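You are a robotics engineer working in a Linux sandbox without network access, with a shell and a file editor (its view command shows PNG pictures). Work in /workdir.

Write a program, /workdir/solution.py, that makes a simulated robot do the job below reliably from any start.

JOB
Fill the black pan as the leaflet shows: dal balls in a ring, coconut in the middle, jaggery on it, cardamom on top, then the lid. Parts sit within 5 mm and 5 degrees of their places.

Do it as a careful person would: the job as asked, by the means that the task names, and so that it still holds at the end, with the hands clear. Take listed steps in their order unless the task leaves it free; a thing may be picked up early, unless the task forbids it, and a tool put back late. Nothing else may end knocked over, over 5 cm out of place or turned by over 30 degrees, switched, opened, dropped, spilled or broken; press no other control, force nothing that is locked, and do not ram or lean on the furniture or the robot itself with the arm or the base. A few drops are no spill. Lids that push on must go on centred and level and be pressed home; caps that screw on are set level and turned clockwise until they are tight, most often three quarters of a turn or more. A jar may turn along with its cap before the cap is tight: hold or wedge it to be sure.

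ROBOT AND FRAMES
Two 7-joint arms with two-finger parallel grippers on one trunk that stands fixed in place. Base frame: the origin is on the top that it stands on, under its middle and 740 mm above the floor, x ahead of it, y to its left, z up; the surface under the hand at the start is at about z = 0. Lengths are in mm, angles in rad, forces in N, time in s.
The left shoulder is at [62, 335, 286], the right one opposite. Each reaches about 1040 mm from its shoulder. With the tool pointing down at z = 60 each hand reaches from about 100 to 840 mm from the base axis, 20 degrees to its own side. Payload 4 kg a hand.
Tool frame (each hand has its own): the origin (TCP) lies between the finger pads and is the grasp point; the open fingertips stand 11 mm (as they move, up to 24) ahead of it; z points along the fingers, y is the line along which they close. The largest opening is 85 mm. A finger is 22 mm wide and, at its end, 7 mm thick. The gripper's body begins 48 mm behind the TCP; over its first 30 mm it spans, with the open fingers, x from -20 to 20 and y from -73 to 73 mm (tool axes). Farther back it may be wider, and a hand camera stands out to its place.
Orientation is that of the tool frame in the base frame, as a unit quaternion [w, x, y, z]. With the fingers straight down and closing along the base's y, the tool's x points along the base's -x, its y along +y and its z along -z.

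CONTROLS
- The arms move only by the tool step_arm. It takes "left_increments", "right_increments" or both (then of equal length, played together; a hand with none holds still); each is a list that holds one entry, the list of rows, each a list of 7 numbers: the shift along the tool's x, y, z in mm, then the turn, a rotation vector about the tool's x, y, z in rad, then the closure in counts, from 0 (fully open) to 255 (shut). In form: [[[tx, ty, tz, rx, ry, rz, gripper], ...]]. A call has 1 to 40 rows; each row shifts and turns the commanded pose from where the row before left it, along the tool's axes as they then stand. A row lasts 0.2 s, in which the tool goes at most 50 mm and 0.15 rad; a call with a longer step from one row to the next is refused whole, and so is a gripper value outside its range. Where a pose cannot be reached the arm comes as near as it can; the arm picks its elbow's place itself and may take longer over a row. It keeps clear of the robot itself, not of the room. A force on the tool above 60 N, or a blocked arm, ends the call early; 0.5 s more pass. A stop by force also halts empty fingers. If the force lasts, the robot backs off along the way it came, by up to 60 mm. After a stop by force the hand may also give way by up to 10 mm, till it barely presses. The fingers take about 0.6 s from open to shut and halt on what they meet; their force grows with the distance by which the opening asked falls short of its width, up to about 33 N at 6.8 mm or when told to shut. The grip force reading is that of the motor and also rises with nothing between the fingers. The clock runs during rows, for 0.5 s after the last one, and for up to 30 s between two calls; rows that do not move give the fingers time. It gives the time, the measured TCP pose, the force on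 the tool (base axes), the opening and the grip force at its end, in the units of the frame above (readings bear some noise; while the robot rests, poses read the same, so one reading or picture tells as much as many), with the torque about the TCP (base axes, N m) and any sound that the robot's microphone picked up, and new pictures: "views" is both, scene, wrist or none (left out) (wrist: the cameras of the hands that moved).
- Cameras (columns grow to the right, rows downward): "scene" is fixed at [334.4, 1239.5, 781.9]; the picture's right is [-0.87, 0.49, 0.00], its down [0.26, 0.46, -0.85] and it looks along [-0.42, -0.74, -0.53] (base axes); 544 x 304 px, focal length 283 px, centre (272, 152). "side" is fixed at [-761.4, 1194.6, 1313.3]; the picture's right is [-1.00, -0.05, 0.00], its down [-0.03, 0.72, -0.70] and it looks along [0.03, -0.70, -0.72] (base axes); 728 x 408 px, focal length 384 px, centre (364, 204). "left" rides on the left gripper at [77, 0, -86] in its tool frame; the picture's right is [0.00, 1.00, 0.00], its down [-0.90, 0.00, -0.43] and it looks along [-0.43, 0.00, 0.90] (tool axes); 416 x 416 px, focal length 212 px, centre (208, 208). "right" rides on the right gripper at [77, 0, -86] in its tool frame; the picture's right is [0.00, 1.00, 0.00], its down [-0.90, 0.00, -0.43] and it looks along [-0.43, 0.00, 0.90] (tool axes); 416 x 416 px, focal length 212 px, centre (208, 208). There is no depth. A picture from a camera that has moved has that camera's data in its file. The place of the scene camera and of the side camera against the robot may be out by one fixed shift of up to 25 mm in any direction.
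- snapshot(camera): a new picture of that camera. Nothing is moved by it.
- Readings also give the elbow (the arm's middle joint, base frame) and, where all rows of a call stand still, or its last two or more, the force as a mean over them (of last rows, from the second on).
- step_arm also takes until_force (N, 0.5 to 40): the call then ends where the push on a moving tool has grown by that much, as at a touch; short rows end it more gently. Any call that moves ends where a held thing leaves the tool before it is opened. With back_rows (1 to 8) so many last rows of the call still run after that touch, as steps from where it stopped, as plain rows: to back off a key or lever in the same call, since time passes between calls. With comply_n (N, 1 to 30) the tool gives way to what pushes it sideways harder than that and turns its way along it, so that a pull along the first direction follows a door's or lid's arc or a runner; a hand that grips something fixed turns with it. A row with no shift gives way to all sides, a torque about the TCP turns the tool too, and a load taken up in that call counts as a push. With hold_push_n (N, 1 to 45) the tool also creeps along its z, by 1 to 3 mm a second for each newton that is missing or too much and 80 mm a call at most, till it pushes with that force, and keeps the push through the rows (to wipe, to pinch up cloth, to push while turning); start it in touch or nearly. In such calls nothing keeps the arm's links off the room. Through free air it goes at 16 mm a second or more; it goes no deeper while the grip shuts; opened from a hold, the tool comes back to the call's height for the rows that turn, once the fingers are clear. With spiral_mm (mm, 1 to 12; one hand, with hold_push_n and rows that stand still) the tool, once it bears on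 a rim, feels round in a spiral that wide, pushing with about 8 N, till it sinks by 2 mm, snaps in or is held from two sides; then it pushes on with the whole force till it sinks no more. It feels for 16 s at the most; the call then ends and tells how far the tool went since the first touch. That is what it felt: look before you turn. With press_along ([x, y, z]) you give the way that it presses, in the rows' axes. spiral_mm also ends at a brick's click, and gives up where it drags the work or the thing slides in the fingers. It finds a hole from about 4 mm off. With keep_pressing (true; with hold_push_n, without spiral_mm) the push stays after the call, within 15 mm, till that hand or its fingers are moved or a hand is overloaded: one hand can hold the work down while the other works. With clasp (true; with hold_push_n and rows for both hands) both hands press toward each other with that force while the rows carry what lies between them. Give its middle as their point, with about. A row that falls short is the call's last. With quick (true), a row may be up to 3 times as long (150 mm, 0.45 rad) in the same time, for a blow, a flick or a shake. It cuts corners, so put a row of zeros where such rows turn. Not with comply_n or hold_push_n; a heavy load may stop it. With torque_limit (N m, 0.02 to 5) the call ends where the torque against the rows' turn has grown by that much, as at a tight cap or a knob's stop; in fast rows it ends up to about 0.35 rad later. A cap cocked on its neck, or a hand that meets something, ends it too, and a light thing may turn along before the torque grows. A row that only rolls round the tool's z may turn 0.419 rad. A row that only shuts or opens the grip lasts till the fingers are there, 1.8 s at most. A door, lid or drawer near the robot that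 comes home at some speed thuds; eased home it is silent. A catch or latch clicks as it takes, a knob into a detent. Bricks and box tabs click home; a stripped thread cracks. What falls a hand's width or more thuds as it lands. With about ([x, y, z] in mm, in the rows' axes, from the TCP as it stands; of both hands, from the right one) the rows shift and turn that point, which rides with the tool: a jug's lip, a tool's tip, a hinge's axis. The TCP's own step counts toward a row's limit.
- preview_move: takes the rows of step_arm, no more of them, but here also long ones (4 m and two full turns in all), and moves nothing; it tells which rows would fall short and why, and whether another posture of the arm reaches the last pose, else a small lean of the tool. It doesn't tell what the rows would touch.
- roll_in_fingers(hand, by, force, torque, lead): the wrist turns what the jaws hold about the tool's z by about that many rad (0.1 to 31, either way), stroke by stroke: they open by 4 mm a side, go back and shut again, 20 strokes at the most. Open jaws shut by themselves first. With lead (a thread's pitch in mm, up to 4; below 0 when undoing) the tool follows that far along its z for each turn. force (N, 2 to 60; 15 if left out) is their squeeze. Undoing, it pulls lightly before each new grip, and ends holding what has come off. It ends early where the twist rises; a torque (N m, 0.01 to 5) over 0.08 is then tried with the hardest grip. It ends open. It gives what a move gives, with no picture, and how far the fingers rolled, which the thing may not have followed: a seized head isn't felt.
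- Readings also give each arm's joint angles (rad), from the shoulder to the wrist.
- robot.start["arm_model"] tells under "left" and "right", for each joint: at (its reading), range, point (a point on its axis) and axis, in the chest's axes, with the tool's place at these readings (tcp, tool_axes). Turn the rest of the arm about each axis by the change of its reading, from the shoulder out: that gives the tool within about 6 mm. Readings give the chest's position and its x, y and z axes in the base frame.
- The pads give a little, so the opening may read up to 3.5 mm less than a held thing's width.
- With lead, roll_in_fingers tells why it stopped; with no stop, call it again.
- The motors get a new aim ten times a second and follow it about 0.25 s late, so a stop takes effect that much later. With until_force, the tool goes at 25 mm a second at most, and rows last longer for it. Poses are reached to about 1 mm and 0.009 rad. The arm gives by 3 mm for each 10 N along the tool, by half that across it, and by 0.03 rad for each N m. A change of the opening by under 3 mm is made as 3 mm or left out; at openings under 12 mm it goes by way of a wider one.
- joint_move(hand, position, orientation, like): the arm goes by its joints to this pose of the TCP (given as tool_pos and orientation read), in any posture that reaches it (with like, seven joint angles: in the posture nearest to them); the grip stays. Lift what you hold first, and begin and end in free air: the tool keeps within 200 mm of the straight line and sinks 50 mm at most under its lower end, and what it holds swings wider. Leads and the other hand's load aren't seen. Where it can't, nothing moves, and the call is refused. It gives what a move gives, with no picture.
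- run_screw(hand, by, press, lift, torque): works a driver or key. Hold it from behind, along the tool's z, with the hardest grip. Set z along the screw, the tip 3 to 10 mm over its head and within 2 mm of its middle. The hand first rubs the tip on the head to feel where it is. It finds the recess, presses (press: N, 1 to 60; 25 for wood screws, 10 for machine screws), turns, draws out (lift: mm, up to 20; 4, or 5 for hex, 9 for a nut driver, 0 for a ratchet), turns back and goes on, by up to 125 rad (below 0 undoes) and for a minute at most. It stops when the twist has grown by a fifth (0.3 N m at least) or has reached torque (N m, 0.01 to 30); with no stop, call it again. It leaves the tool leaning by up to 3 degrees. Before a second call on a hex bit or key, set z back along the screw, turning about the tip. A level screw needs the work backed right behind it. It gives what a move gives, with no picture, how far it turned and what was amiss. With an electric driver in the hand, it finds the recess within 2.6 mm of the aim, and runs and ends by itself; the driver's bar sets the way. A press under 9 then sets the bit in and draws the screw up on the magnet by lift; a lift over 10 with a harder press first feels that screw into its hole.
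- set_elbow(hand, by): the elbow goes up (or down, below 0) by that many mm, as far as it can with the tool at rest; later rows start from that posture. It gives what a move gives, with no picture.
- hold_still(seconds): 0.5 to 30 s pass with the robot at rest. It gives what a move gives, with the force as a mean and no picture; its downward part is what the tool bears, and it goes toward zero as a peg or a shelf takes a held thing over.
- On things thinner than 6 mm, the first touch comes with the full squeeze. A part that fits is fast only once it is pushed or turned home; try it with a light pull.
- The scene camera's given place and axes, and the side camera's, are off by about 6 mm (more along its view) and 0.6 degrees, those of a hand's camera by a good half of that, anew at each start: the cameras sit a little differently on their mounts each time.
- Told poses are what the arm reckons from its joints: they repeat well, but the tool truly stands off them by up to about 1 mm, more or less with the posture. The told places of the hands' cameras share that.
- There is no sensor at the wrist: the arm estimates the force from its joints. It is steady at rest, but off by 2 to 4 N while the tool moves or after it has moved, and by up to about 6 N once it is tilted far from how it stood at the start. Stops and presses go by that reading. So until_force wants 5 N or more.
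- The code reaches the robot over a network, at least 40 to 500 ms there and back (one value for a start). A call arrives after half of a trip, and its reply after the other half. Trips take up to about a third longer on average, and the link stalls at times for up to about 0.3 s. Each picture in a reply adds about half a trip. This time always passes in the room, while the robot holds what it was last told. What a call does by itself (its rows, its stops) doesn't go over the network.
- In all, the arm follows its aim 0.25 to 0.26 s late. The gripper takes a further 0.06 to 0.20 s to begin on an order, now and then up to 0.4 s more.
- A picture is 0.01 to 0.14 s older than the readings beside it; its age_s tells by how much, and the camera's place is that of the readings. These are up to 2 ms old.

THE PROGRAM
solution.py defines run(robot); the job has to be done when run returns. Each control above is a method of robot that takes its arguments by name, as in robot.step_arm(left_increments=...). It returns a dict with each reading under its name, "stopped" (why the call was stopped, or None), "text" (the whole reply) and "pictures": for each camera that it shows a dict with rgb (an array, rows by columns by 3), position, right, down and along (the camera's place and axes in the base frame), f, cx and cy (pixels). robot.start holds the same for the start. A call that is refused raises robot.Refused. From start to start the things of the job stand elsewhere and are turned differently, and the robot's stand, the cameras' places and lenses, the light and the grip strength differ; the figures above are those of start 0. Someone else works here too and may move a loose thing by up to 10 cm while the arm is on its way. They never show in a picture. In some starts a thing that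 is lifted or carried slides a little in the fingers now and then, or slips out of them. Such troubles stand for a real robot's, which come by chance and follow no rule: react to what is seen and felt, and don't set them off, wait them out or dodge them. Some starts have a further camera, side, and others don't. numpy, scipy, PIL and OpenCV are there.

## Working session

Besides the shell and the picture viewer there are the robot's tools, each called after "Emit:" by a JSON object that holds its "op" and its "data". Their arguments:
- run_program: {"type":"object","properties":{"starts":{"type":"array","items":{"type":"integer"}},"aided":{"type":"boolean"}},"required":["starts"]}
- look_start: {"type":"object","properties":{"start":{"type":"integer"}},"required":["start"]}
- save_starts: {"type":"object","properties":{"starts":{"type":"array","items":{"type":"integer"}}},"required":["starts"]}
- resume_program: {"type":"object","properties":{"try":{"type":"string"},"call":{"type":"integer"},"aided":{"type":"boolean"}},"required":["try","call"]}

Start 0 reads:
time: 0.0
left_tool_pos: [365.2, 90.9, 333.3]
left_orientation: [0.0, 0.0, 1.0, 0.0]
left_contact_force: [0.0, 0.0, 0.0]
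left_wrist_torque: [0.0, 0.0, 0.0]
left_grip_width: 85.3
left_gripper_force: 0.1
left_joint angles: [0.429, 0.202, -0.29, 1.555, 0.059, 1.393, 2.417]
left_elbow: [138.0, 301.0, 697.7]
right_tool_pos: [446.1, -309.8, 250.5]
right_orientation: [0.0, 0.0, 1.0, 0.0]
right_contact_force: [0.0, 0.0, 0.0]
right_wrist_torque: [0.0, 0.0, 0.0]
right_grip_width: 85.3
right_gripper_force: 0.0
right_joint angles: [-0.831, 0.763, -1.567, 1.738, 0.77, 1.447, 2.286]
right_elbow: [245.1, -549.0, 594.0]
chest position: [-0.1, -0.1, 285.8]
chest axes: [[1.0, 0.0004, 0.0], [-0.0004, 1.0, 0.0], [0.0, 0.0, 1.0]]
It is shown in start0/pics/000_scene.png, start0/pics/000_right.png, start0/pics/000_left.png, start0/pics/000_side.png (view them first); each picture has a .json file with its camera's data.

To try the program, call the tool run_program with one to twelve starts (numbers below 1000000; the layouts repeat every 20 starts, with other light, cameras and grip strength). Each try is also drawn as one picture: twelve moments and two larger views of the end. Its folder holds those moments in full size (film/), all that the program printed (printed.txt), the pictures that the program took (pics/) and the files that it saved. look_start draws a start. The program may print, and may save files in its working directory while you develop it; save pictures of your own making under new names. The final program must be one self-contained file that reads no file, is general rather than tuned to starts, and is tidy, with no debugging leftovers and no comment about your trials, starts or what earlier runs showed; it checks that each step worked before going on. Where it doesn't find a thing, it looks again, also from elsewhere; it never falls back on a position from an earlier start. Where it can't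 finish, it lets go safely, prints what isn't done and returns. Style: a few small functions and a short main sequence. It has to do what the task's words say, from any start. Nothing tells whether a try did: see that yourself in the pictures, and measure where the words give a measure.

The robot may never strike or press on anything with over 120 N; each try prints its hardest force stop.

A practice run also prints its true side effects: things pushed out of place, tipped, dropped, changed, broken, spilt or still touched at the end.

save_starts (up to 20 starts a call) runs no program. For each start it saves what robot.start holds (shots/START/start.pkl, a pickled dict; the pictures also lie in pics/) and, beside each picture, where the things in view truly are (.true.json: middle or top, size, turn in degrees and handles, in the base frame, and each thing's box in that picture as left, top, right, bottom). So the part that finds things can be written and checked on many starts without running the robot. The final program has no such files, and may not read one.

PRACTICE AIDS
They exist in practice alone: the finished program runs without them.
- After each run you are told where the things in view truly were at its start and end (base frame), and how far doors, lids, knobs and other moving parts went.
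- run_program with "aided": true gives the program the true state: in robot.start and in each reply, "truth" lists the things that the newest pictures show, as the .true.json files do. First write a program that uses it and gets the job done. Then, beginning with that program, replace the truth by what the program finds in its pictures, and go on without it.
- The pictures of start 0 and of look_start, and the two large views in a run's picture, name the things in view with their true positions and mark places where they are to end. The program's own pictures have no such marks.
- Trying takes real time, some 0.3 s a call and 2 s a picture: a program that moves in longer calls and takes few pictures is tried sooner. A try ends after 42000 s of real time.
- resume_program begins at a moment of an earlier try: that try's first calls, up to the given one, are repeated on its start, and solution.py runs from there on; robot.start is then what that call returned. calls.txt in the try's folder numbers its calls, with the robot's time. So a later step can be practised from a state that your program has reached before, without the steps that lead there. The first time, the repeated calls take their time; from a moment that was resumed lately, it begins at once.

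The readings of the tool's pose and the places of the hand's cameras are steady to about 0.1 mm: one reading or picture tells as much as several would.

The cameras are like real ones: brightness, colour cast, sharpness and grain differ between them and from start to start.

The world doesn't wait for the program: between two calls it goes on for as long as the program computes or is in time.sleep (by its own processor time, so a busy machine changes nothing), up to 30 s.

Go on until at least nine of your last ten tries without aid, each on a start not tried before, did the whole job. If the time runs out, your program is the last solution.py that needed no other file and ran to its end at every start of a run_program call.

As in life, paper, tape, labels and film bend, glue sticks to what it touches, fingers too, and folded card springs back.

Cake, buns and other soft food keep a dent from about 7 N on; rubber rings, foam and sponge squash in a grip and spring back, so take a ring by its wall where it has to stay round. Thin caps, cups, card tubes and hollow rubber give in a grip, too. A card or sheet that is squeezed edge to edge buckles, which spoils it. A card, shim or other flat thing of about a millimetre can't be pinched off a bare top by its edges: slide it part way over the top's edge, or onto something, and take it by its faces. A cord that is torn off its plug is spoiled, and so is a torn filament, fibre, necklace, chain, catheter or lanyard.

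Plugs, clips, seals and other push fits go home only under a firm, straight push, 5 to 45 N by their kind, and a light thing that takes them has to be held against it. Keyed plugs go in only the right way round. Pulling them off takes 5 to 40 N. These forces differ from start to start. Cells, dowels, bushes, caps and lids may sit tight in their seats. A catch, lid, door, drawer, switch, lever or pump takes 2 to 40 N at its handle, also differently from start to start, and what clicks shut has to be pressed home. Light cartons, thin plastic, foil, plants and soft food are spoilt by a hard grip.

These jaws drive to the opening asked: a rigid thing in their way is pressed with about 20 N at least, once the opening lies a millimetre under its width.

```bash
cd /workdir; ls -laR . | head -50; cat start0/pics/*.json; nproc; python3 -V; pip list 2>/dev/null
```

```text
.:
total 16
drwxr-xr-x  4 agent agent 4096 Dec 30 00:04 .
drwxr-xr-x 22 root  root  4096 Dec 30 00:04 ..
drwxr-xr-x  2 agent agent 4096 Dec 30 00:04 pics
drwxr-xr-x  3 agent agent 4096 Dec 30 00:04 start0

./pics:
total 8
drwxr-xr-x 2 agent agent 4096 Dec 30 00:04 .
drwxr-xr-x 4 agent agent 4096 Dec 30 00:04 ..

./start0:
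total 12
drwxr-xr-x 3 agent agent 4096 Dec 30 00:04 .
drwxr-xr-x 4 agent agent 4096 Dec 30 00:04 ..
drwxr-xr-x 2 agent agent 4096 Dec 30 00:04 pics

./start0/pics:
total 1204
drwxr-xr-x 2 agent agent   4096 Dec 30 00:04 .
drwxr-xr-x 3 agent agent   4096 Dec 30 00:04 ..
-rw-r--r-- 1 agent agent    189 Jan  1  1970 000_left.json
-rw-r--r-- 1 agent agent 220626 Jan  1  1970 000_left.png
-rw-r--r-- 1 agent agent    193 Jan  1  1970 000_right.json
-rw-r--r-- 1 agent agent 247567 Jan  1  1970 000_right.png
-rw-r--r-- 1 agent agent    196 Jan  1  1970 000_scene.json
-rw-r--r-- 1 agent agent 257365 Jan  1  1970 000_scene.png
-rw-r--r-- 1 agent agent    198 Jan  1  1970 000_side.json
-rw-r--r-- 1 agent agent 478054 Jan  1  1970 000_side.png
{"position": [288.0, 91.1, 419.7], "right": [-0.001, 1.0, 0.0002], "down": [0.9023, 0.0008, 0.4312], "along": [0.4312, 0.0006, -0.9023], "f": 212.0, "cx": 208.0, "cy": 208.0, "age_s": 0.05}{"position": [368.9, -309.9, 336.1], "right": [-0.0002, 1.0, 0.0001], "down": [0.9026, 0.0001, 0.4306], "along": [0.4306, 0.0001, -0.9026], "f": 212.0, "cx": 208.0, "cy": 208.0, "age_s": 0.039}{"position": [334.4, 1239.5, 781.9], "right": [-0.8702, 0.4927, 0.0], "down": [0.2589, 0.4572, -0.8509], "along": [-0.4192, -0.7404, -0.5254], "f": 283.3, "cx": 272.0, "cy": 152.0, "age_s": 0.047}{"position": [-761.4, 1194.6, 1313.3], "right": [-0.999, -0.0456, 0.0], "down": [-0.0327, 0.7174, -0.6958], "along": [0.0317, -0.6951, -0.7182], "f": 383.8, "cx": 364.0, "cy": 204.0, "age_s": 0.026}2
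Python 3.13.15
```

View /workdir/start0/pics/000_scene.png

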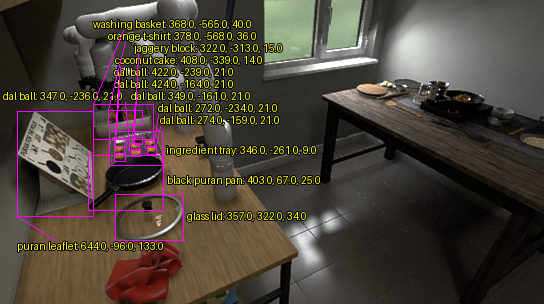

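View /workdir/start0/pics/000_right.png

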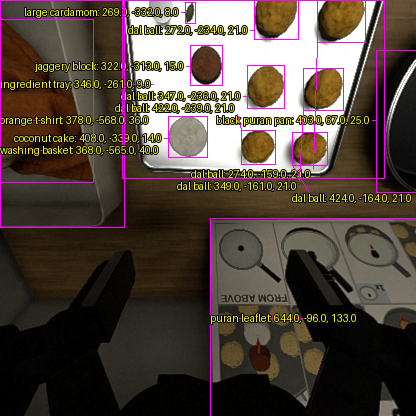

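View /workdir/start0/pics/000_left.png

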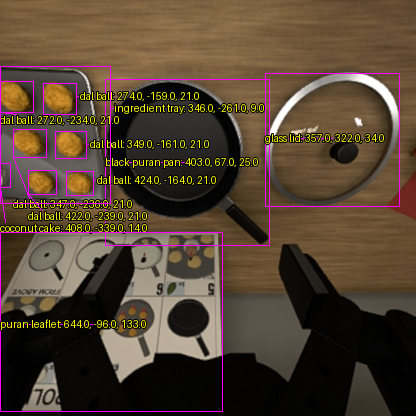

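View /workdir/start0/pics/000_side.png

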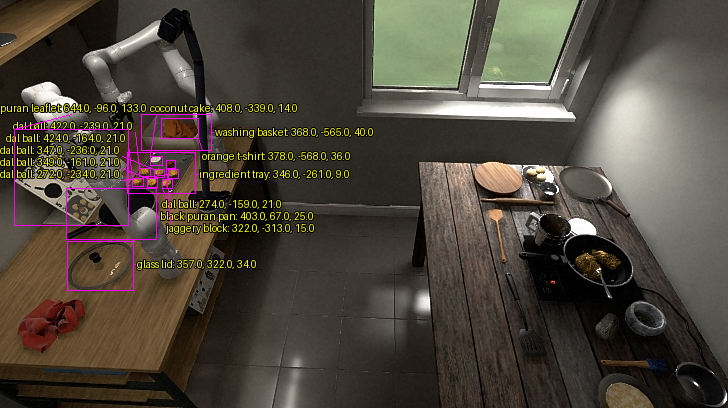

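Emit:
{"op": "save_starts", "data": {"starts": [0,1,2,3,4,5,6,7,8,9,10,11,12,13,14,15,16,17,18,19]}}

```text
shots/0: start.pkl, pics/000_scene.true.json, pics/000_right.true.json, pics/000_left.true.json, pics/000_side.true.json
shots/1: start.pkl, pics/000_scene.true.json, pics/000_right.true.json, pics/000_left.true.json, pics/000_side.true.json
shots/2: start.pkl, pics/000_scene.true.json, pics/000_right.true.json, pics/000_left.true.json, pics/000_side.true.json
shots/3: start.pkl, pics/000_scene.true.json, pics/000_right.true.json, pics/000_left.true.json, pics/000_side.true.json
shots/4: start.pkl, pics/000_scene.true.json, pics/000_right.true.json, pics/000_left.true.json, pics/000_side.true.json
shots/5: start.pkl, pics/000_scene.true.json, pics/000_right.true.json, pics/000_left.true.json, pics/000_side.true.json
shots/6: start.pkl, pics/000_scene.true.json, pics/000_right.true.json, pics/000_left.true.json, pics/000_side.true.json
shots/7: start.pkl, pics/000_scene.true.json, pics/000_right.true.json, pics/000_left.true.json, pics/000_side.true.json
shots/8: start.pkl, pics/000_scene.true.json, pics/000_right.true.json, pics/000_left.true.json, pics/000_side.true.json
shots/9: start.pkl, pics/000_scene.true.json, pics/000_right.true.json, pics/000_left.true.json, pics/000_side.true.json
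shots/10: start.pkl, pics/000_scene.true.json, pics/000_right.true.json, pics/000_left.true.json, pics/000_side.true.json
shots/11: start.pkl, pics/000_scene.true.json, pics/000_right.true.json, pics/000_left.true.json, pics/000_side.true.json
shots/12: start.pkl, pics/000_scene.true.json, pics/000_right.true.json, pics/000_left.true.json, pics/000_side.true.json
shots/13: start.pkl, pics/000_scene.true.json, pics/000_right.true.json, pics/000_left.true.json, pics/000_side.true.json
shots/14: start.pkl, pics/000_scene.true.json, pics/000_right.true.json, pics/000_left.true.json, pics/000_side.true.json
shots/15: start.pkl, pics/000_scene.true.json, pics/000_right.true.json, pics/000_left.true.json, pics/000_side.true.json
shots/16: start.pkl, pics/000_scene.true.json, pics/000_right.true.json, pics/000_left.true.json, pics/000_side.true.json
shots/17: start.pkl, pics/000_scene.true.json, pics/000_right.true.json, pics/000_left.true.json, pics/000_side.true.json
shots/18: start.pkl, pics/000_scene.true.json, pics/000_right.true.json, pics/000_left.true.json, pics/000_side.true.json
shots/19: start.pkl, pics/000_scene.true.json, pics/000_right.true.json, pics/000_left.true.json, pics/000_side.true.json
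```

```bash
cd /workdir; ls -R shots/0; cat shots/0/pics/000_right.true.json; echo; cat shots/0/pics/000_left.true.json; echo; python3 -c "
import pickle
s=pickle.load(open('shots/0/start.pkl','rb'))
for k,v in s.items():
    if k!='pictures': print(k, v)
for k,v in s['pictures'].items(): print(k,{a:(b.shape if a=='rgb' else b) for a,b in v.items()})
"; python3 -c "import cv2,scipy,numpy,PIL;print(cv2.__version__,scipy.__version__,numpy.__version__,PIL.__version__)"; python3 -c "import matplotlib"
```

```text
shots/0:
pics
start.pkl

shots/0/pics:
000_left.json
000_left.png
000_left.true.json
000_right.json
000_right.png
000_right.true.json
000_scene.json
000_scene.png
000_scene.true.json
000_side.json
000_side.png
000_side.true.json
{"time_s": 0.0, "things": [{"name": "black puran pan", "centre": [403.0, 67.0, 25.0], "size": [310.0, 310.0, 49.0], "yaw": -90.0, "tilt": 0, "foot_top_z": [0.0, 49.0], "box": [376, 50, 416, 192]}, {"name": "dal ball", "centre": [274.0, -159.0, 21.0], "size": [45.0, 45.0, 33.0], "yaw": 88.0, "tilt": 0, "foot_top_z": [4.0, 37.0], "box": [317, 0, 365, 42]}, {"name": "dal ball", "centre": [272.0, -234.0, 21.0], "size": [45.0, 45.0, 33.0], "yaw": 138.0, "tilt": 0, "foot_top_z": [4.0, 37.0], "box": [254, 0, 298, 39]}, {"name": "dal ball", "centre": [349.0, -161.0, 21.0], "size": [45.0, 45.0, 33.0], "yaw": -172.0, "tilt": 0, "foot_top_z": [4.0, 37.0], "box": [303, 68, 343, 110]}, {"name": "dal ball", "centre": [347.0, -236.0, 21.0], "size": [45.0, 45.0, 33.0], "yaw": -122.0, "tilt": 0, "foot_top_z": [4.0, 37.0], "box": [247, 65, 284, 108]}, {"name": "dal ball", "centre": [424.0, -164.0, 21.0], "size": [45.0, 45.0, 33.0], "yaw": -72.0, "tilt": 0, "foot_top_z": [4.0, 37.0], "box": [292, 132, 327, 165]}, {"name": "dal ball", "centre": [422.0, -239.0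, 21.0], "size": [45.0, 45.0, 33.0], "yaw": -22.0, "tilt": 0, "foot_top_z": [4.0, 37.0], "box": [241, 130, 275, 164]}, {"name": "coconut cake", "centre": [408.0, -339.0, 14.0], "size": [54.0, 54.0, 20.0], "yaw": 88.0, "tilt": 0, "foot_top_z": [4.0, 24.0], "box": [168, 116, 207, 157]}, {"name": "jaggery block", "centre": [322.0, -313.0, 15.0], "size": [42.0, 42.0, 22.0], "yaw": 88.0, "tilt": 0, "foot_top_z": [4.0, 26.0], "box": [190, 45, 222, 85]}, {"name": "large cardamom", "centre": [269.0, -332.0, 8.0], "size": [9.0, 21.0, 8.0], "yaw": 67.0, "tilt": 0, "foot_top_z": [4.0, 13.0], "box": [185, 2, 195, 23]}, {"name": "glass lid", "centre": [357.0, 322.0, 34.0], "size": [242.0, 242.0, 67.0], "yaw": -90.0, "tilt": 0, "foot_top_z": [0.0, 67.0]}, {"name": "ingredient tray", "centre": [346.0, -261.0, 9.0], "size": [300.0, 240.0, 17.0], "yaw": -92.0, "tilt": 0, "foot_top_z": [0.0, 17.0], "box": [122, 0, 384, 178]}, {"name": "puran leaflet", "centre": [644.0, -96.0, 133.0], "size": [420.0, 193.0, 265.0], "yaw": -90.0, "tilt": 0, "foot_top_z": [0.0, 265.0], "box": [210, 218, 416, 416]}, {"name": "orange t-shirt", "centre": [378.0, -568.0, 36.0], "corners": [[260.0, -615.0, 12.0], [343.0, -667.0, 6.0], [477.0, -497.0, 8.0], [428.0, -467.0, 8.0]], "top_z": 115.0, "own_corners": [[373.0, -489.0, 5.0], [381.0, -561.0, 5.0], [279.0, -617.0, 5.0], [454.0, -513.0, 5.0]], "lies_open": 0.21, "neck": [355.0, -652.0, 9.0], "box": [0, 19, 93, 182]}, {"name": "washing basket", "centre": [368.0, -565.0, 40.0], "size": [300.0, 230.0, 80.0], "yaw": -180.0, "tilt": 0, "foot_top_z": [0.0, 80.0], "box": [0, 0, 124, 227]}]}
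{"time_s": 0.0, "things": [{"name": "black puran pan", "centre": [403.0, 67.0, 25.0], "size": [310.0, 310.0, 49.0], "yaw": -90.0, "tilt": 0, "foot_top_z": [0.0, 49.0], "box": [105, 79, 269, 245]}, {"name": "dal ball", "centre": [274.0, -159.0, 21.0], "size": [45.0, 45.0, 33.0], "yaw": 88.0, "tilt": 0, "foot_top_z": [4.0, 37.0], "box": [43, 83, 76, 114]}, {"name": "dal ball", "centre": [272.0, -234.0, 21.0], "size": [45.0, 45.0, 33.0], "yaw": 138.0, "tilt": 0, "foot_top_z": [4.0, 37.0], "box": [0, 81, 33, 112]}, {"name": "dal ball", "centre": [349.0, -161.0, 21.0], "size": [45.0, 45.0, 33.0], "yaw": -172.0, "tilt": 0, "foot_top_z": [4.0, 37.0], "box": [55, 131, 86, 158]}, {"name": "dal ball", "centre": [347.0, -236.0, 21.0], "size": [45.0, 45.0, 33.0], "yaw": -122.0, "tilt": 0, "foot_top_z": [4.0, 37.0], "box": [13, 129, 46, 157]}, {"name": "dal ball", "centre": [424.0, -164.0, 21.0], "size": [45.0, 45.0, 33.0], "yaw": -72.0, "tilt": 0, "foot_top_z": [4.0, 37.0], "box": [66, 171, 93, 195]}, {"name": "dal ball", "centre": [422.0, -239.0, 21.0], "size": [45.0, 45.0, 33.0], "yaw": -22.0, "tilt": 0, "foot_top_z": [4.0, 37.0], "box": [28, 170, 56, 194]}, {"name": "coconut cake", "centre": [408.0, -339.0, 14.0], "size": [54.0, 54.0, 20.0], "yaw": 88.0, "tilt": 0, "foot_top_z": [4.0, 24.0], "box": [0, 163, 10, 187]}, {"name": "jaggery block", "centre": [322.0, -313.0, 15.0], "size": [42.0, 42.0, 22.0], "yaw": 88.0, "tilt": 0, "foot_top_z": [4.0, 26.0]}, {"name": "large cardamom", "centre": [269.0, -332.0, 8.0], "size": [9.0, 21.0, 8.0], "yaw": 67.0, "tilt": 0, "foot_top_z": [4.0, 13.0]}, {"name": "glass lid", "centre": [357.0, 322.0, 34.0], "size": [242.0, 242.0, 67.0], "yaw": -90.0, "tilt": 0, "foot_top_z": [0.0, 67.0], "box": [265, 73, 399, 206]}, {"name": "ingredient tray", "centre":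 [346.0, -261.0, 9.0], "size": [300.0, 240.0, 17.0], "yaw": -92.0, "tilt": 0, "foot_top_z": [0.0, 17.0], "box": [0, 66, 110, 203]}, {"name": "puran leaflet", "centre": [644.0, -96.0, 133.0], "size": [420.0, 193.0, 265.0], "yaw": -90.0, "tilt": 0, "foot_top_z": [0.0, 265.0], "box": [0, 232, 222, 411]}, {"name": "orange t-shirt", "centre": [378.0, -568.0, 36.0], "corners": [[260.0, -615.0, 12.0], [343.0, -667.0, 6.0], [477.0, -497.0, 8.0], [428.0, -467.0, 8.0]], "top_z": 115.0, "own_corners": [[373.0, -489.0, 5.0], [381.0, -561.0, 5.0], [279.0, -617.0, 5.0], [454.0, -513.0, 5.0]], "lies_open": 0.21, "neck": [355.0, -652.0, 9.0]}, {"name": "washing basket", "centre": [368.0, -565.0, 40.0], "size": [300.0, 230.0, 80.0], "yaw": -180.0, "tilt": 0, "foot_top_z": [0.0, 80.0]}]}
stopped None
text time: 0.0
left_tool_pos: [365.2, 90.9, 333.3]
left_orientation: [0.0, 0.0, 1.0, 0.0]
left_contact_force: [0.0, 0.0, 0.0]
left_wrist_torque: [0.0, 0.0, 0.0]
left_grip_width: 85.3
left_gripper_force: 0.1
left_joint angles: [0.429, 0.202, -0.29, 1.555, 0.059, 1.393, 2.417]
left_elbow: [138.0, 301.0, 697.7]
right_tool_pos: [446.1, -309.8, 250.5]
right_orientation: [0.0, 0.0, 1.0, 0.0]
right_contact_force: [0.0, 0.0, 0.0]
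right_wrist_torque: [0.0, 0.0, 0.0]
right_grip_width: 85.3
right_gripper_force: 0.0
right_joint angles: [-0.831, 0.763, -1.567, 1.738, 0.77, 1.447, 2.286]
right_elbow: [245.1, -549.0, 594.0]
chest position: [-0.1, -0.1, 285.8]
chest axes: [[1.0, 0.0004, 0.0], [-0.0004, 1.0, 0.0], [0.0, 0.0, 1.0]]
time 0.0
left_tool_pos [365.2, 90.9, 333.3]
left_orientation [0.0, 0.0, 1.0, 0.0]
left_contact_force [0.0, 0.0, 0.0]
left_wrist_torque [0.0, 0.0, 0.0]
left_grip_width 85.3
left_gripper_force 0.1
left_joint angles [0.429, 0.202, -0.29, 1.555, 0.059, 1.393, 2.417]
left_elbow [138.0, 301.0, 697.7]
right_tool_pos [446.1, -309.8, 250.5]
right_orientation [0.0, 0.0, 1.0, 0.0]
right_contact_force [0.0, 0.0, 0.0]
right_wrist_torque [0.0, 0.0, 0.0]
right_grip_width 85.3
right_gripper_force 0.0
right_joint angles [-0.831, 0.763, -1.567, 1.738, 0.77, 1.447, 2.286]
right_elbow [245.1, -549.0, 594.0]
chest position [-0.1, -0.1, 285.8]
chest axes [[1.0, 0.0004, 0.0], [-0.0004, 1.0, 0.0], [0.0, 0.0, 1.0]]
arm_model {'left': {'at': [0.42918, 0.20263, -0.29007, 1.55509, 0.05917, 1.39225, 2.41711], 'range': [[-3.05433, 3.05433], [-2.19911, 2.19911], [-3.05433, 3.05433], [0.03491, 2.53073], [-3.05433, 3.05433], [-2.04204, 2.04204], [-3.05433, 3.05433]], 'point': [[60.0, 330.0, -128.3], [62.2, 334.9, 0.0], [103.4, 323.1, 206.1], [137.7, 300.6, 412.5], [287.2, 159.9, 375.9], [365.2, 90.7, 357.1], [365.2, 90.7, 189.7]], 'axis': [[0.0, 0.0, -1.0], [0.4162, 0.9093, 0.0], [0.1831, -0.0838, 0.9795], [0.6536, 0.7547, -0.0576], [0.7372, -0.652, -0.1775], [0.6626, 0.749, 0.0006], [0.0005, 0.0004, -1.0]], 'slides': [False, False, False, False, False, False, False], 'tcp': [365.2, 90.7, 47.6], 'tool_axes': [[-1.0, -0.0002, -0.0005], [-0.0002, 1.0, 0.0004], [0.0005, 0.0004, -1.0]]}, 'right': {'at': [-0.8299, 0.76323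, -1.56696, 1.73765, 0.77039, 1.44758, 2.2869], 'range': [[-3.05433, 3.05433], [-2.19911, 2.19911], [-3.05433, 3.05433], [0.03491, 2.53073], [-3.05433, 3.05433], [-2.04204, 2.04204], [-3.05433, 3.05433]], 'point': [[60.0, -330.0, -128.3], [56.0, -333.6, 0.0], [149.5, -445.2, 152.1], [244.5, -549.1, 308.5], [377.3, -389.8, 287.3], [446.3, -310.4, 274.4], [446.1, -310.2, 106.9]], 'axis': [[0.0, 0.0, 1.0], [0.7379, 0.6749, 0.0], [-0.4665, 0.5101, -0.7226], [-0.4849, 0.5358, 0.6912], [-0.652, -0.7483, 0.1226], [-0.7539, 0.657, 0.0001], [-0.0001, -0.0003, 1.0]], 'slides': [False, False, False, False, False, False, False], 'tcp': [446.2, -310.2, -35.1], 'tool_axes': [[-1.0, 0.0007, -0.0001], [0.0007, 1.0, 0.0003], [0.0001, 0.0003, -1.0]]}}
scene {'position': array([ 334.4, 1239.5,  781.9]), 'right': array([-0.8702,  0.4927,  0.    ]), 'down': array([ 0.2589,  0.4572, -0.8509]), 'along': array([-0.4192, -0.7404, -0.5254]), 'f': 283.3, 'cx': 272.0, 'cy': 152.0, 'age_s': 0.047, 'rgb': (304, 544, 3)}
right {'position': array([ 368.9, -309.9,  336.1]), 'right': array([-2.e-04,  1.e+00,  1.e-04]), 'down': array([9.026e-01, 1.000e-04, 4.306e-01]), 'along': array([ 4.306e-01,  1.000e-04, -9.026e-01]), 'f': 212.0, 'cx': 208.0, 'cy': 208.0, 'age_s': 0.039, 'rgb': (416, 416, 3)}
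left {'position': array([288. ,  91.1, 419.7]), 'right': array([-1.e-03,  1.e+00,  2.e-04]), 'down': array([9.023e-01, 8.000e-04, 4.312e-01]), 'along': array([ 4.312e-01,  6.000e-04, -9.023e-01]), 'f': 212.0, 'cx': 208.0, 'cy': 208.0, 'age_s': 0.05, 'rgb': (416, 416, 3)}
side {'position': array([-761.4, 1194.6, 1313.3]), 'right': array([-0.999 , -0.0456,  0.    ]), 'down': array([-0.0327,  0.7174, -0.6958]), 'along': array([ 0.0317, -0.6951, -0.7182]), 'f': 383.8, 'cx': 364.0, 'cy': 204.0, 'age_s': 0.026, 'rgb': (408, 728, 3)}
4.12.0 1.16.1 2.3.5 12.3.0Traceback (most recent call last):
  File "<string>", line 1, in <module>
    import matplotlib
ModuleNotFoundError: No module named 'matplotlib'
```

```bash
cd /workdir; mkdir -p dev v; cat > dev/a.py <<'E'
import pickle,json,glob,numpy as np,cv2
for cam in ['left','right','scene']:
  for g in range(2):
    ims=[]
    for i in range(g*10,g*10+10):
        s=pickle.load(open(f'shots/{i}/start.pkl','rb'))
        im=s['pictures'][cam]['rgb'][:,:,::-1].copy()
        cv2.putText(im,str(i),(5,20),0,0.7,(0,255,255),2)
        ims.append(im)
    n=4 if cam!='scene' else 3
    while len(ims)%n: ims.append(ims[0]*0)
    cv2.imwrite(f'v/{cam}{g}.png',np.vstack([np.hstack(ims[k:k+n]) for k in range(0,len(ims),n)]))
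for i in range(20):
    s=pickle.load(open(f'shots/{i}/start.pkl','rb'))
    T={}
    for f in glob.glob(f'shots/{i}/pics/*.true.json'):
        for t in json.load(open(f))['things']:
            T[(t['name'],tuple(t['centre']))]=t
    print('==',i,s['left_tool_pos'],s['right_tool_pos'],s['left_orientation'],s['right_orientation'],s['pictures']['scene']['position'],list(s['pictures']),s['chest position'],s['pictures']['left']['f'],s['pictures']['right']['f'])
    nb=0
    for k in sorted(T):
        t=T[k]
        if t['name']=='dal ball':
            nb+=1
            if nb>1: continue
        print('  ',t['name'],t['centre'],t.get('size'),t.get('yaw'),end=';')
    print('balls',nb)
E
python3 dev/a.py
```

```text
== 0 [365.2, 90.9, 333.3] [446.1, -309.8, 250.5] [0.0, 0.0, 1.0, 0.0] [0.0, 0.0, 1.0, 0.0] [ 334.4 1239.5  781.9] ['scene', 'right', 'left', 'side'] [-0.1, -0.1, 285.8] 212.0 212.0
   black puran pan [403.0, 67.0, 25.0] [310.0, 310.0, 49.0] -90.0;   coconut cake [408.0, -339.0, 14.0] [54.0, 54.0, 20.0] 88.0;   dal ball [272.0, -234.0, 21.0] [45.0, 45.0, 33.0] 138.0;   glass lid [357.0, 322.0, 34.0] [242.0, 242.0, 67.0] -90.0;   ingredient tray [346.0, -261.0, 9.0] [300.0, 240.0, 17.0] -92.0;   jaggery block [322.0, -313.0, 15.0] [42.0, 42.0, 22.0] 88.0;   large cardamom [269.0, -332.0, 8.0] [9.0, 21.0, 8.0] 67.0;   orange t-shirt [378.0, -568.0, 36.0] None None;   puran leaflet [644.0, -96.0, 133.0] [420.0, 193.0, 265.0] -90.0;   washing basket [368.0, -565.0, 40.0] [300.0, 230.0, 80.0] -180.0;balls 6
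== 1 [468.9, 274.2, 294.4] [502.3, -207.4, 277.8] [0.0, 0.0, 1.0, 0.001] [0.0, -0.001, 1.0, 0.0] [-538.9 1972.5  928.6] ['scene', 'right', 'left', 'side'] [-0.1, -0.1, 285.9] 212.0 212.0
   black puran pan [405.0, 175.0, 25.0] [310.0, 310.0, 49.0] -90.0;   coconut cake [423.0, -235.0, 14.0] [54.0, 54.0, 20.0] 90.0;   dal ball [283.0, -135.0, 21.0] [45.0, 45.0, 33.0] 140.0;   glass lid [359.0, 431.0, 34.0] [242.0, 242.0, 67.0] -90.0;   ingredient tray [358.0, -160.0, 9.0] [300.0, 240.0, 17.0] -90.0;   jaggery block [336.0, -212.0, 15.0] [42.0, 42.0, 22.0] 90.0;   large cardamom [475.0, -248.0, 16.0] [9.0, 21.0, 8.0] 98.0;   orange t-shirt [377.0, -468.0, 36.0] None None;   puran leaflet [645.0, 11.0, 133.0] [420.0, 193.0, 265.0] -90.0;   washing basket [368.0, -465.0, 40.0] [300.0, 230.0, 80.0] -180.0;balls 6
== 2 [452.6, 85.9, 298.2] [364.8, -281.3, 352.1] [0.001, 0.0, 1.0, -0.001] [0.001, 0.001, 1.0, 0.0] [ 247.7 1265.2  835.4] ['scene', 'right', 'left', 'side'] [-0.0, -0.1, 285.7] 212.0 212.0
   black puran pan [402.0, 64.0, 25.0] [310.0, 310.0, 49.0] -91.0;   coconut cake [423.0, -335.0, 14.0] [54.0, 54.0, 20.0] 90.0;   dal ball [283.0, -235.0, 21.0] [45.0, 45.0, 33.0] 140.0;   glass lid [360.0, 319.0, 34.0] [242.0, 242.0, 67.0] -91.0;   ingredient tray [358.0, -260.0, 9.0] [300.0, 240.0, 17.0] -90.0;   jaggery block [336.0, -312.0, 15.0] [42.0, 42.0, 22.0] 90.0;   large cardamom [334.0, -381.0, 8.0] [9.0, 21.0, 8.0] 141.0;   orange t-shirt [378.0, -568.0, 36.0] None None;   puran leaflet [640.0, -104.0, 133.0] [420.0, 193.0, 265.0] -91.0;   washing basket [368.0, -565.0, 40.0] [300.0, 230.0, 80.0] -180.0;balls 6
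== 3 [458.4, 40.6, 258.5] [462.5, -285.7, 254.7] [0.0, -0.001, 1.0, 0.0] [0.0, 0.0, 1.0, 0.0] [ 485.2 1578.2  784.6] ['scene', 'right', 'left', 'side'] [-0.0, -0.0, 285.8] 212.0 212.0
   black puran pan [403.0, 67.0, 25.0] [310.0, 310.0, 49.0] -92.0;   coconut cake [421.0, -336.0, 14.0] [54.0, 54.0, 20.0] 90.0;   dal ball [280.0, -237.0, 21.0] [45.0, 45.0, 33.0] 140.0;   glass lid [366.0, 323.0, 34.0] [242.0, 242.0, 67.0] -92.0;   ingredient tray [356.0, -262.0, 9.0] [300.0, 240.0, 17.0] -90.0;   jaggery block [334.0, -314.0, 15.0] [42.0, 42.0, 22.0] 90.0;   large cardamom [318.0, -393.0, 8.0] [9.0, 21.0, 8.0] -108.0;   orange t-shirt [378.0, -568.0, 36.0] None None;   puran leaflet [637.0, -105.0, 133.0] [420.0, 193.0, 265.0] -92.0;   washing basket [368.0, -565.0, 40.0] [300.0, 230.0, 80.0] -180.0;balls 6
== 4 [431.3, 159.6, 304.8] [490.1, -234.8, 294.7] [-0.001, -0.001, 1.0, 0.001] [0.001, 0.0, 1.0, 0.0] [ 456.3 1145.6  744.2] ['scene', 'right', 'left', 'side'] [-0.1, -0.1, 285.7] 212.0 212.0
   black puran pan [358.0, 113.0, 25.0] [310.0, 310.0, 49.0] -90.0;   coconut cake [365.0, -291.0, 14.0] [54.0, 54.0, 20.0] 90.0;   dal ball [225.0, -190.0, 21.0] [45.0, 45.0, 33.0] 140.0;   glass lid [315.0, 368.0, 34.0] [242.0, 242.0, 67.0] -90.0;   ingredient tray [300.0, -215.0, 9.0] [300.0, 240.0, 17.0] -90.0;   jaggery block [278.0, -267.0, 15.0] [42.0, 42.0, 22.0] 90.0;   large cardamom [324.0, -372.0, 9.0] [9.0, 21.0, 8.0] 2.0;   orange t-shirt [328.0, -518.0, 36.0] None None;   puran leaflet [596.0, -54.0, 133.0] [420.0, 193.0, 265.0] -90.0;   washing basket [318.0, -515.0, 40.0] [300.0, 230.0, 80.0] -180.0;balls 6
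== 5 [539.1, 68.0, 330.5] [468.2, -276.0, 354.5] [0.0, -0.001, 1.0, 0.0] [0.0, 0.0, 1.0, 0.001] [ 389.3 1302.8  521.3] ['scene', 'right', 'left', 'side'] [-0.0, -0.0, 285.8] 212.0 212.0
   black puran pan [408.0, 79.0, 25.0] [310.0, 310.0, 49.0] -91.0;   coconut cake [425.0, -342.0, 14.0] [54.0, 54.0, 20.0] 94.0;   dal ball [275.0, -176.0, 21.0] [45.0, 45.0, 33.0] 94.0;   glass lid [366.0, 335.0, 34.0] [242.0, 242.0, 67.0] -91.0;   ingredient tray [356.0, -271.0, 9.0] [300.0, 240.0, 17.0] -86.0;   jaggery block [337.0, -325.0, 15.0] [42.0, 42.0, 22.0] 94.0;   large cardamom [286.0, -313.0, 8.0] [9.0, 21.0, 8.0] -144.0;   orange t-shirt [378.0, -568.0, 36.0] None None;   puran leaflet [646.0, -88.0, 133.0] [420.0, 193.0, 265.0] -91.0;balls 6
== 6 [539.7, 61.9, 353.4] [480.9, -398.6, 270.8] [0.0, 0.0, 1.0, 0.0] [0.001, -0.001, 1.0, 0.0] [ 289.4 1331.9  622.2] ['scene', 'right', 'left', 'side'] [-0.2, 0.0, 285.8] 212.0 212.0
   black puran pan [403.0, 85.0, 25.0] [310.0, 310.0, 49.0] -90.0;   coconut cake [420.0, -332.0, 14.0] [54.0, 54.0, 20.0] 94.0;   dal ball [267.0, -168.0, 21.0] [45.0, 45.0, 33.0] 94.0;   glass lid [358.0, 340.0, 34.0] [242.0, 242.0, 67.0] -90.0;   ingredient tray [349.0, -262.0, 9.0] [300.0, 240.0, 17.0] -86.0;   jaggery block [331.0, -316.0, 15.0] [42.0, 42.0, 22.0] 94.0;   large cardamom [333.0, -385.0, 8.0] [9.0, 21.0, 8.0] 137.0;   orange t-shirt [378.0, -568.0, 36.0] None None;   puran leaflet [643.0, -80.0, 133.0] [420.0, 193.0, 265.0] -90.0;   washing basket [368.0, -565.0, 40.0] [300.0, 230.0, 80.0] -180.0;balls 6
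== 7 [366.0, 86.8, 352.1] [471.8, -269.5, 279.4] [0.0, 0.0, 1.0, 0.0] [0.001, -0.001, 1.0, 0.001] [ 497.2 1175.7  608.8] ['scene', 'right', 'left', 'side'] [-0.2, 0.0, 285.7] 212.0 212.0
   black puran pan [403.0, 100.0, 25.0] [310.0, 310.0, 49.0] -89.0;   coconut cake [423.0, -335.0, 14.0] [54.0, 54.0, 20.0] 90.0;   dal ball [283.0, -235.0, 21.0] [45.0, 45.0, 33.0] 140.0;   glass lid [354.0, 355.0, 34.0] [242.0, 242.0, 67.0] -89.0;   ingredient tray [358.0, -260.0, 9.0] [300.0, 240.0, 17.0] -90.0;   jaggery block [336.0, -312.0, 15.0] [42.0, 42.0, 22.0] 90.0;   large cardamom [304.0, -389.0, 8.0] [9.0, 21.0, 8.0] 127.0;   orange t-shirt [378.0, -568.0, 36.0] None None;   puran leaflet [645.0, -61.0, 133.0] [420.0, 193.0, 265.0] -89.0;   washing basket [368.0, -565.0, 40.0] [300.0, 230.0, 80.0] -180.0;balls 6
== 8 [437.6, 140.7, 329.3] [491.2, -233.5, 304.2] [0.0, 0.0, 1.0, 0.0] [0.001, 0.0, 1.0, 0.0] [-384.7 1957.9  795.8] ['scene', 'right', 'left', 'side'] [-0.1, -0.0, 285.9] 212.0 212.0
   black puran pan [411.0, 118.0, 25.0] [310.0, 310.0, 49.0] -92.0;   coconut cake [422.0, -299.0, 14.0] [54.0, 54.0, 20.0] 89.0;   dal ball [284.0, -196.0, 21.0] [45.0, 45.0, 33.0] 139.0;   glass lid [373.0, 374.0, 34.0] [242.0, 242.0, 67.0] -92.0;   ingredient tray [359.0, -223.0, 9.0] [300.0, 240.0, 17.0] -91.0;   jaggery block [336.0, -275.0, 15.0] [42.0, 42.0, 22.0] 89.0;   large cardamom [288.0, -303.0, 8.0] [9.0, 21.0, 8.0] -110.0;   orange t-shirt [378.0, -518.0, 36.0] None None;   puran leaflet [647.0, -53.0, 133.0] [420.0, 193.0, 265.0] -92.0;   washing basket [368.0, -515.0, 40.0] [300.0, 230.0, 80.0] -180.0;balls 6
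== 9 [543.3, -15.8, 339.5] [474.8, -446.1, 299.4] [0.0, -0.001, 1.0, 0.0] [0.0, 0.0, 1.0, 0.0] [ 219.  1304.7  712.1] ['scene', 'right', 'left', 'side'] [0.1, 0.1, 285.7] 212.0 212.0
   black puran pan [407.0, 41.0, 25.0] [310.0, 310.0, 49.0] -94.0;   coconut cake [408.0, -398.0, 14.0] [54.0, 54.0, 20.0] 85.0;   dal ball [277.0, -286.0, 21.0] [45.0, 45.0, 33.0] 135.0;   glass lid [381.0, 299.0, 34.0] [242.0, 242.0, 67.0] -94.0;   ingredient tray [349.0, -318.0, 9.0] [300.0, 240.0, 17.0] -95.0;   jaggery block [323.0, -368.0, 15.0] [42.0, 42.0, 22.0] 85.0;   large cardamom [357.0, -446.0, 8.0] [9.0, 21.0, 8.0] 86.0;   orange t-shirt [378.0, -618.0, 36.0] None None;   puran leaflet [634.0, -141.0, 133.0] [420.0, 193.0, 265.0] -94.0;   washing basket [368.0, -615.0, 40.0] [300.0, 230.0, 80.0] -180.0;balls 6
== 10 [425.9, 173.5, 309.2] [467.0, -278.3, 318.1] [0.0, -0.001, 1.0, 0.0] [-0.001, 0.001, 1.0, 0.0] [ 453.5 1175.2  808. ] ['scene', 'right', 'left', 'side'] [-0.0, 0.1, 285.8] 212.0 212.0
   black puran pan [411.0, 124.0, 25.0] [310.0, 310.0, 49.0] -90.0;   coconut cake [423.0, -285.0, 14.0] [54.0, 54.0, 20.0] 90.0;   dal ball [283.0, -185.0, 21.0] [45.0, 45.0, 33.0] 140.0;   glass lid [366.0, 379.0, 34.0] [242.0, 242.0, 67.0] -90.0;   ingredient tray [358.0, -210.0, 9.0] [300.0, 240.0, 17.0] -90.0;   jaggery block [336.0, -262.0, 15.0] [42.0, 42.0, 22.0] 90.0;   large cardamom [267.0, -347.0, 8.0] [9.0, 21.0, 8.0] -90.0;   orange t-shirt [378.0, -518.0, 36.0] None None;   puran leaflet [651.0, -41.0, 133.0] [420.0, 193.0, 265.0] -90.0;   washing basket [368.0, -515.0, 40.0] [300.0, 230.0, 80.0] -180.0;balls 6
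== 11 [441.9, 126.4, 269.0] [492.2, -230.8, 255.0] [0.0, 0.0, 1.0, 0.0] [0.001, 0.0, 1.0, 0.0] [-197.5 1580.6  693.1] ['scene', 'right', 'left', 'side'] [0.1, -0.1, 285.9] 212.0 212.0
   black puran pan [356.0, 151.0, 25.0] [310.0, 310.0, 49.0] -93.0;   coconut cake [371.0, -274.0, 14.0] [54.0, 54.0, 20.0] 96.0;   dal ball [214.0, -114.0, 21.0] [45.0, 45.0, 33.0] 96.0;   glass lid [323.0, 408.0, 34.0] [242.0, 242.0, 67.0] -93.0;   ingredient tray [299.0, -206.0, 9.0] [300.0, 240.0, 17.0] -84.0;   jaggery block [282.0, -260.0, 15.0] [42.0, 42.0, 22.0] 96.0;   large cardamom [400.0, -322.0, 8.0] [9.0, 21.0, 8.0] 94.0;   orange t-shirt [328.0, -518.0, 36.0] None None;   puran leaflet [588.0, -24.0, 133.0] [420.0, 193.0, 265.0] -93.0;   washing basket [318.0, -515.0, 40.0] [300.0, 230.0, 80.0] -180.0;balls 6
== 12 [436.6, 144.3, 345.7] [423.0, -180.0, 346.5] [0.0, 0.0, 1.0, 0.0] [0.001, 0.0, 1.0, 0.001] [-1545.   1678.3   932.4] ['scene', 'right', 'left', 'side'] [0.1, 0.2, 285.8] 212.0 212.0
   black puran pan [360.0, 151.0, 25.0] [310.0, 310.0, 49.0] -92.0;   coconut cake [368.0, -273.0, 14.0] [54.0, 54.0, 20.0] 95.0;   dal ball [213.0, -111.0, 21.0] [45.0, 45.0, 33.0] 95.0;   glass lid [323.0, 407.0, 34.0] [242.0, 242.0, 67.0] -92.0;   ingredient tray [297.0, -204.0, 9.0] [300.0, 240.0, 17.0] -85.0;   jaggery block [280.0, -258.0, 15.0] [42.0, 42.0, 22.0] 95.0;   large cardamom [313.0, -330.0, 8.0] [9.0, 21.0, 8.0] 10.0;   puran leaflet [596.0, -21.0, 133.0] [420.0, 193.0, 265.0] -92.0;balls 6
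== 13 [460.0, -11.8, 357.7] [457.4, -454.2, 352.6] [0.0, 0.0, 1.0, -0.001] [0.0, 0.0, 1.0, 0.0] [554.1 965.9 723.1] ['scene', 'right', 'left', 'side'] [-0.1, 0.0, 285.6] 212.0 212.0
   black puran pan [408.0, -7.0, 25.0] [310.0, 310.0, 49.0] -92.0;   coconut cake [423.0, -435.0, 14.0] [54.0, 54.0, 20.0] 90.0;   dal ball [283.0, -335.0, 21.0] [45.0, 45.0, 33.0] 140.0;   glass lid [373.0, 250.0, 34.0] [242.0, 242.0, 67.0] -92.0;   ingredient tray [358.0, -360.0, 9.0] [300.0, 240.0, 17.0] -90.0;   jaggery block [336.0, -412.0, 15.0] [42.0, 42.0, 22.0] 90.0;   large cardamom [249.0, -525.0, 4.0] [9.0, 21.0, 8.0] 100.0;   orange t-shirt [377.0, -668.0, 36.0] None None;   puran leaflet [641.0, -181.0, 133.0] [420.0, 193.0, 265.0] -92.0;   washing basket [368.0, -665.0, 40.0] [300.0, 230.0, 80.0] 180.0;balls 6
== 14 [539.2, 64.7, 347.0] [466.3, -279.5, 305.3] [0.0, 0.0, 1.0, 0.0] [0.001, 0.0, 1.0, 0.0] [ 519.8 1109.6  691.4] ['scene', 'right', 'left', 'side'] [-0.2, 0.1, 285.9] 212.0 212.0
   black puran pan [410.0, 65.0, 25.0] [310.0, 310.0, 49.0] -90.0;   coconut cake [423.0, -335.0, 14.0] [54.0, 54.0, 20.0] 90.0;   dal ball [283.0, -235.0, 21.0] [45.0, 45.0, 33.0] 140.0;   glass lid [365.0, 320.0, 34.0] [242.0, 242.0, 67.0] -90.0;   ingredient tray [358.0, -260.0, 9.0] [300.0, 240.0, 17.0] -90.0;   jaggery block [336.0, -312.0, 15.0] [42.0, 42.0, 22.0] 90.0;   large cardamom [335.0, -422.0, 4.0] [9.0, 21.0, 8.0] 112.0;   orange t-shirt [378.0, -568.0, 36.0] None None;   puran leaflet [651.0, -99.0, 133.0] [420.0, 193.0, 265.0] -90.0;   washing basket [368.0, -565.0, 40.0] [300.0, 230.0, 80.0] -180.0;balls 6
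== 15 [441.7, 127.6, 248.8] [422.6, -342.4, 303.6] [0.0, 0.0, 1.0, 0.0] [0.001, 0.0, 1.0, 0.0] [-368.3 1960.   585.6] ['scene', 'right', 'left', 'side'] [-0.2, -0.1, 285.7] 212.0 212.0
   black puran pan [404.0, 90.0, 25.0] [310.0, 310.0, 49.0] -91.0;   coconut cake [423.0, -335.0, 14.0] [54.0, 54.0, 20.0] 90.0;   dal ball [283.0, -235.0, 21.0] [45.0, 45.0, 33.0] 140.0;   glass lid [364.0, 346.0, 34.0] [242.0, 242.0, 67.0] -91.0;   ingredient tray [358.0, -260.0, 9.0] [300.0, 240.0, 17.0] -90.0;   jaggery block [336.0, -312.0, 15.0] [42.0, 42.0, 22.0] 90.0;   large cardamom [341.0, -385.0, 8.0] [9.0, 21.0, 8.0] 83.0;   orange t-shirt [378.0, -568.0, 36.0] None None;   puran leaflet [641.0, -79.0, 133.0] [420.0, 193.0, 265.0] -91.0;   washing basket [368.0, -565.0, 40.0] [300.0, 230.0, 80.0] -180.0;balls 6
== 16 [409.6, 208.8, 341.8] [431.4, -160.0, 350.0] [0.0, 0.0, 1.0, -0.001] [0.0, 0.0, 1.0, 0.001] [-1833.6  1663.5   493.3] ['scene', 'right', 'left', 'side'] [0.0, -0.0, 285.7] 212.0 212.0
   black puran pan [338.0, 203.0, 25.0] [310.0, 310.0, 49.0] -91.0;   coconut cake [373.0, -235.0, 14.0] [54.0, 54.0, 20.0] 90.0;   dal ball [233.0, -135.0, 21.0] [45.0, 45.0, 33.0] 140.0;   glass lid [298.0, 459.0, 34.0] [242.0, 242.0, 67.0] -91.0;   ingredient tray [308.0, -160.0, 9.0] [300.0, 240.0, 17.0] -90.0;   jaggery block [286.0, -212.0, 15.0] [42.0, 42.0, 22.0] 90.0;   large cardamom [251.0, -321.0, 4.0] [9.0, 21.0, 8.0] 73.0;   puran leaflet [574.0, 33.0, 133.0] [420.0, 193.0, 265.0] -91.0;balls 6
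== 17 [428.6, 166.0, 263.4] [496.3, -220.8, 296.0] [0.0, -0.001, 1.0, 0.0] [0.001, -0.001, 1.0, 0.001] [-458.2 2301.3 1052. ] ['scene', 'right', 'left', 'side'] [-0.0, 0.1, 286.0] 212.0 212.0
   black puran pan [402.0, 123.0, 25.0] [310.0, 310.0, 49.0] -93.0;   coconut cake [423.0, -285.0, 14.0] [54.0, 54.0, 20.0] 90.0;   dal ball [283.0, -185.0, 21.0] [45.0, 45.0, 33.0] 140.0;   glass lid [371.0, 380.0, 34.0] [242.0, 242.0, 67.0] -93.0;   ingredient tray [358.0, -210.0, 9.0] [300.0, 240.0, 17.0] -90.0;   jaggery block [336.0, -262.0, 15.0] [42.0, 42.0, 22.0] 90.0;   orange t-shirt [378.0, -518.0, 36.0] None None;   puran leaflet [633.0, -54.0, 133.0] [420.0, 193.0, 265.0] -93.0;   washing basket [368.0, -515.0, 40.0] [300.0, 230.0, 80.0] -180.0;balls 6
== 18 [365.3, 92.0, 344.8] [462.2, -286.7, 271.7] [0.001, 0.0, 1.0, 0.0] [0.001, 0.001, 1.0, 0.0] [ 337.1 1700.1  703.5] ['scene', 'right', 'left', 'side'] [-0.1, -0.1, 285.7] 212.0 212.0
   black puran pan [409.0, 74.0, 25.0] [310.0, 310.0, 49.0] -90.0;   coconut cake [423.0, -335.0, 14.0] [54.0, 54.0, 20.0] 90.0;   dal ball [283.0, -235.0, 21.0] [45.0, 45.0, 33.0] 140.0;   glass lid [366.0, 330.0, 34.0] [242.0, 242.0, 67.0] -90.0;   ingredient tray [358.0, -260.0, 9.0] [300.0, 240.0, 17.0] -90.0;   jaggery block [336.0, -312.0, 15.0] [42.0, 42.0, 22.0] 90.0;   large cardamom [414.0, -397.0, 9.0] [9.0, 21.0, 8.0] 164.0;   orange t-shirt [378.0, -568.0, 36.0] None None;   puran leaflet [648.0, -92.0, 133.0] [420.0, 193.0, 265.0] -90.0;   washing basket [368.0, -565.0, 40.0] [300.0, 230.0, 80.0] -180.0;balls 6
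== 19 [537.0, 82.2, 337.9] [450.9, -304.3, 338.8] [0.0, 0.0, 1.0, 0.0] [0.0, 0.003, 1.0, 0.003] [ 519.4 2054.4  778.5] ['scene', 'right', 'left', 'side'] [-0.1, 0.1, 285.7] 212.0 212.0
   black puran pan [403.0, 85.0, 25.0] [310.0, 310.0, 49.0] -90.0;   coconut cake [424.0, -325.0, 14.0] [54.0, 54.0, 20.0] 92.0;   dal ball [278.0, -155.0, 21.0] [45.0, 45.0, 33.0] 92.0;   glass lid [358.0, 340.0, 34.0] [242.0, 242.0, 67.0] -90.0;   ingredient tray [357.0, -252.0, 9.0] [300.0, 240.0, 17.0] -88.0;   jaggery block [337.0, -305.0, 15.0] [42.0, 42.0, 22.0] 92.0;   large cardamom [452.0, -374.0, 8.0] [9.0, 21.0, 8.0] -176.0;   orange t-shirt [378.0, -568.0, 36.0] None None;   puran leaflet [643.0, -80.0, 133.0] [420.0, 193.0, 265.0] -90.0;   washing basket [368.0, -565.0, 40.0] [300.0, 230.0, 80.0] -180.0;balls 6
```

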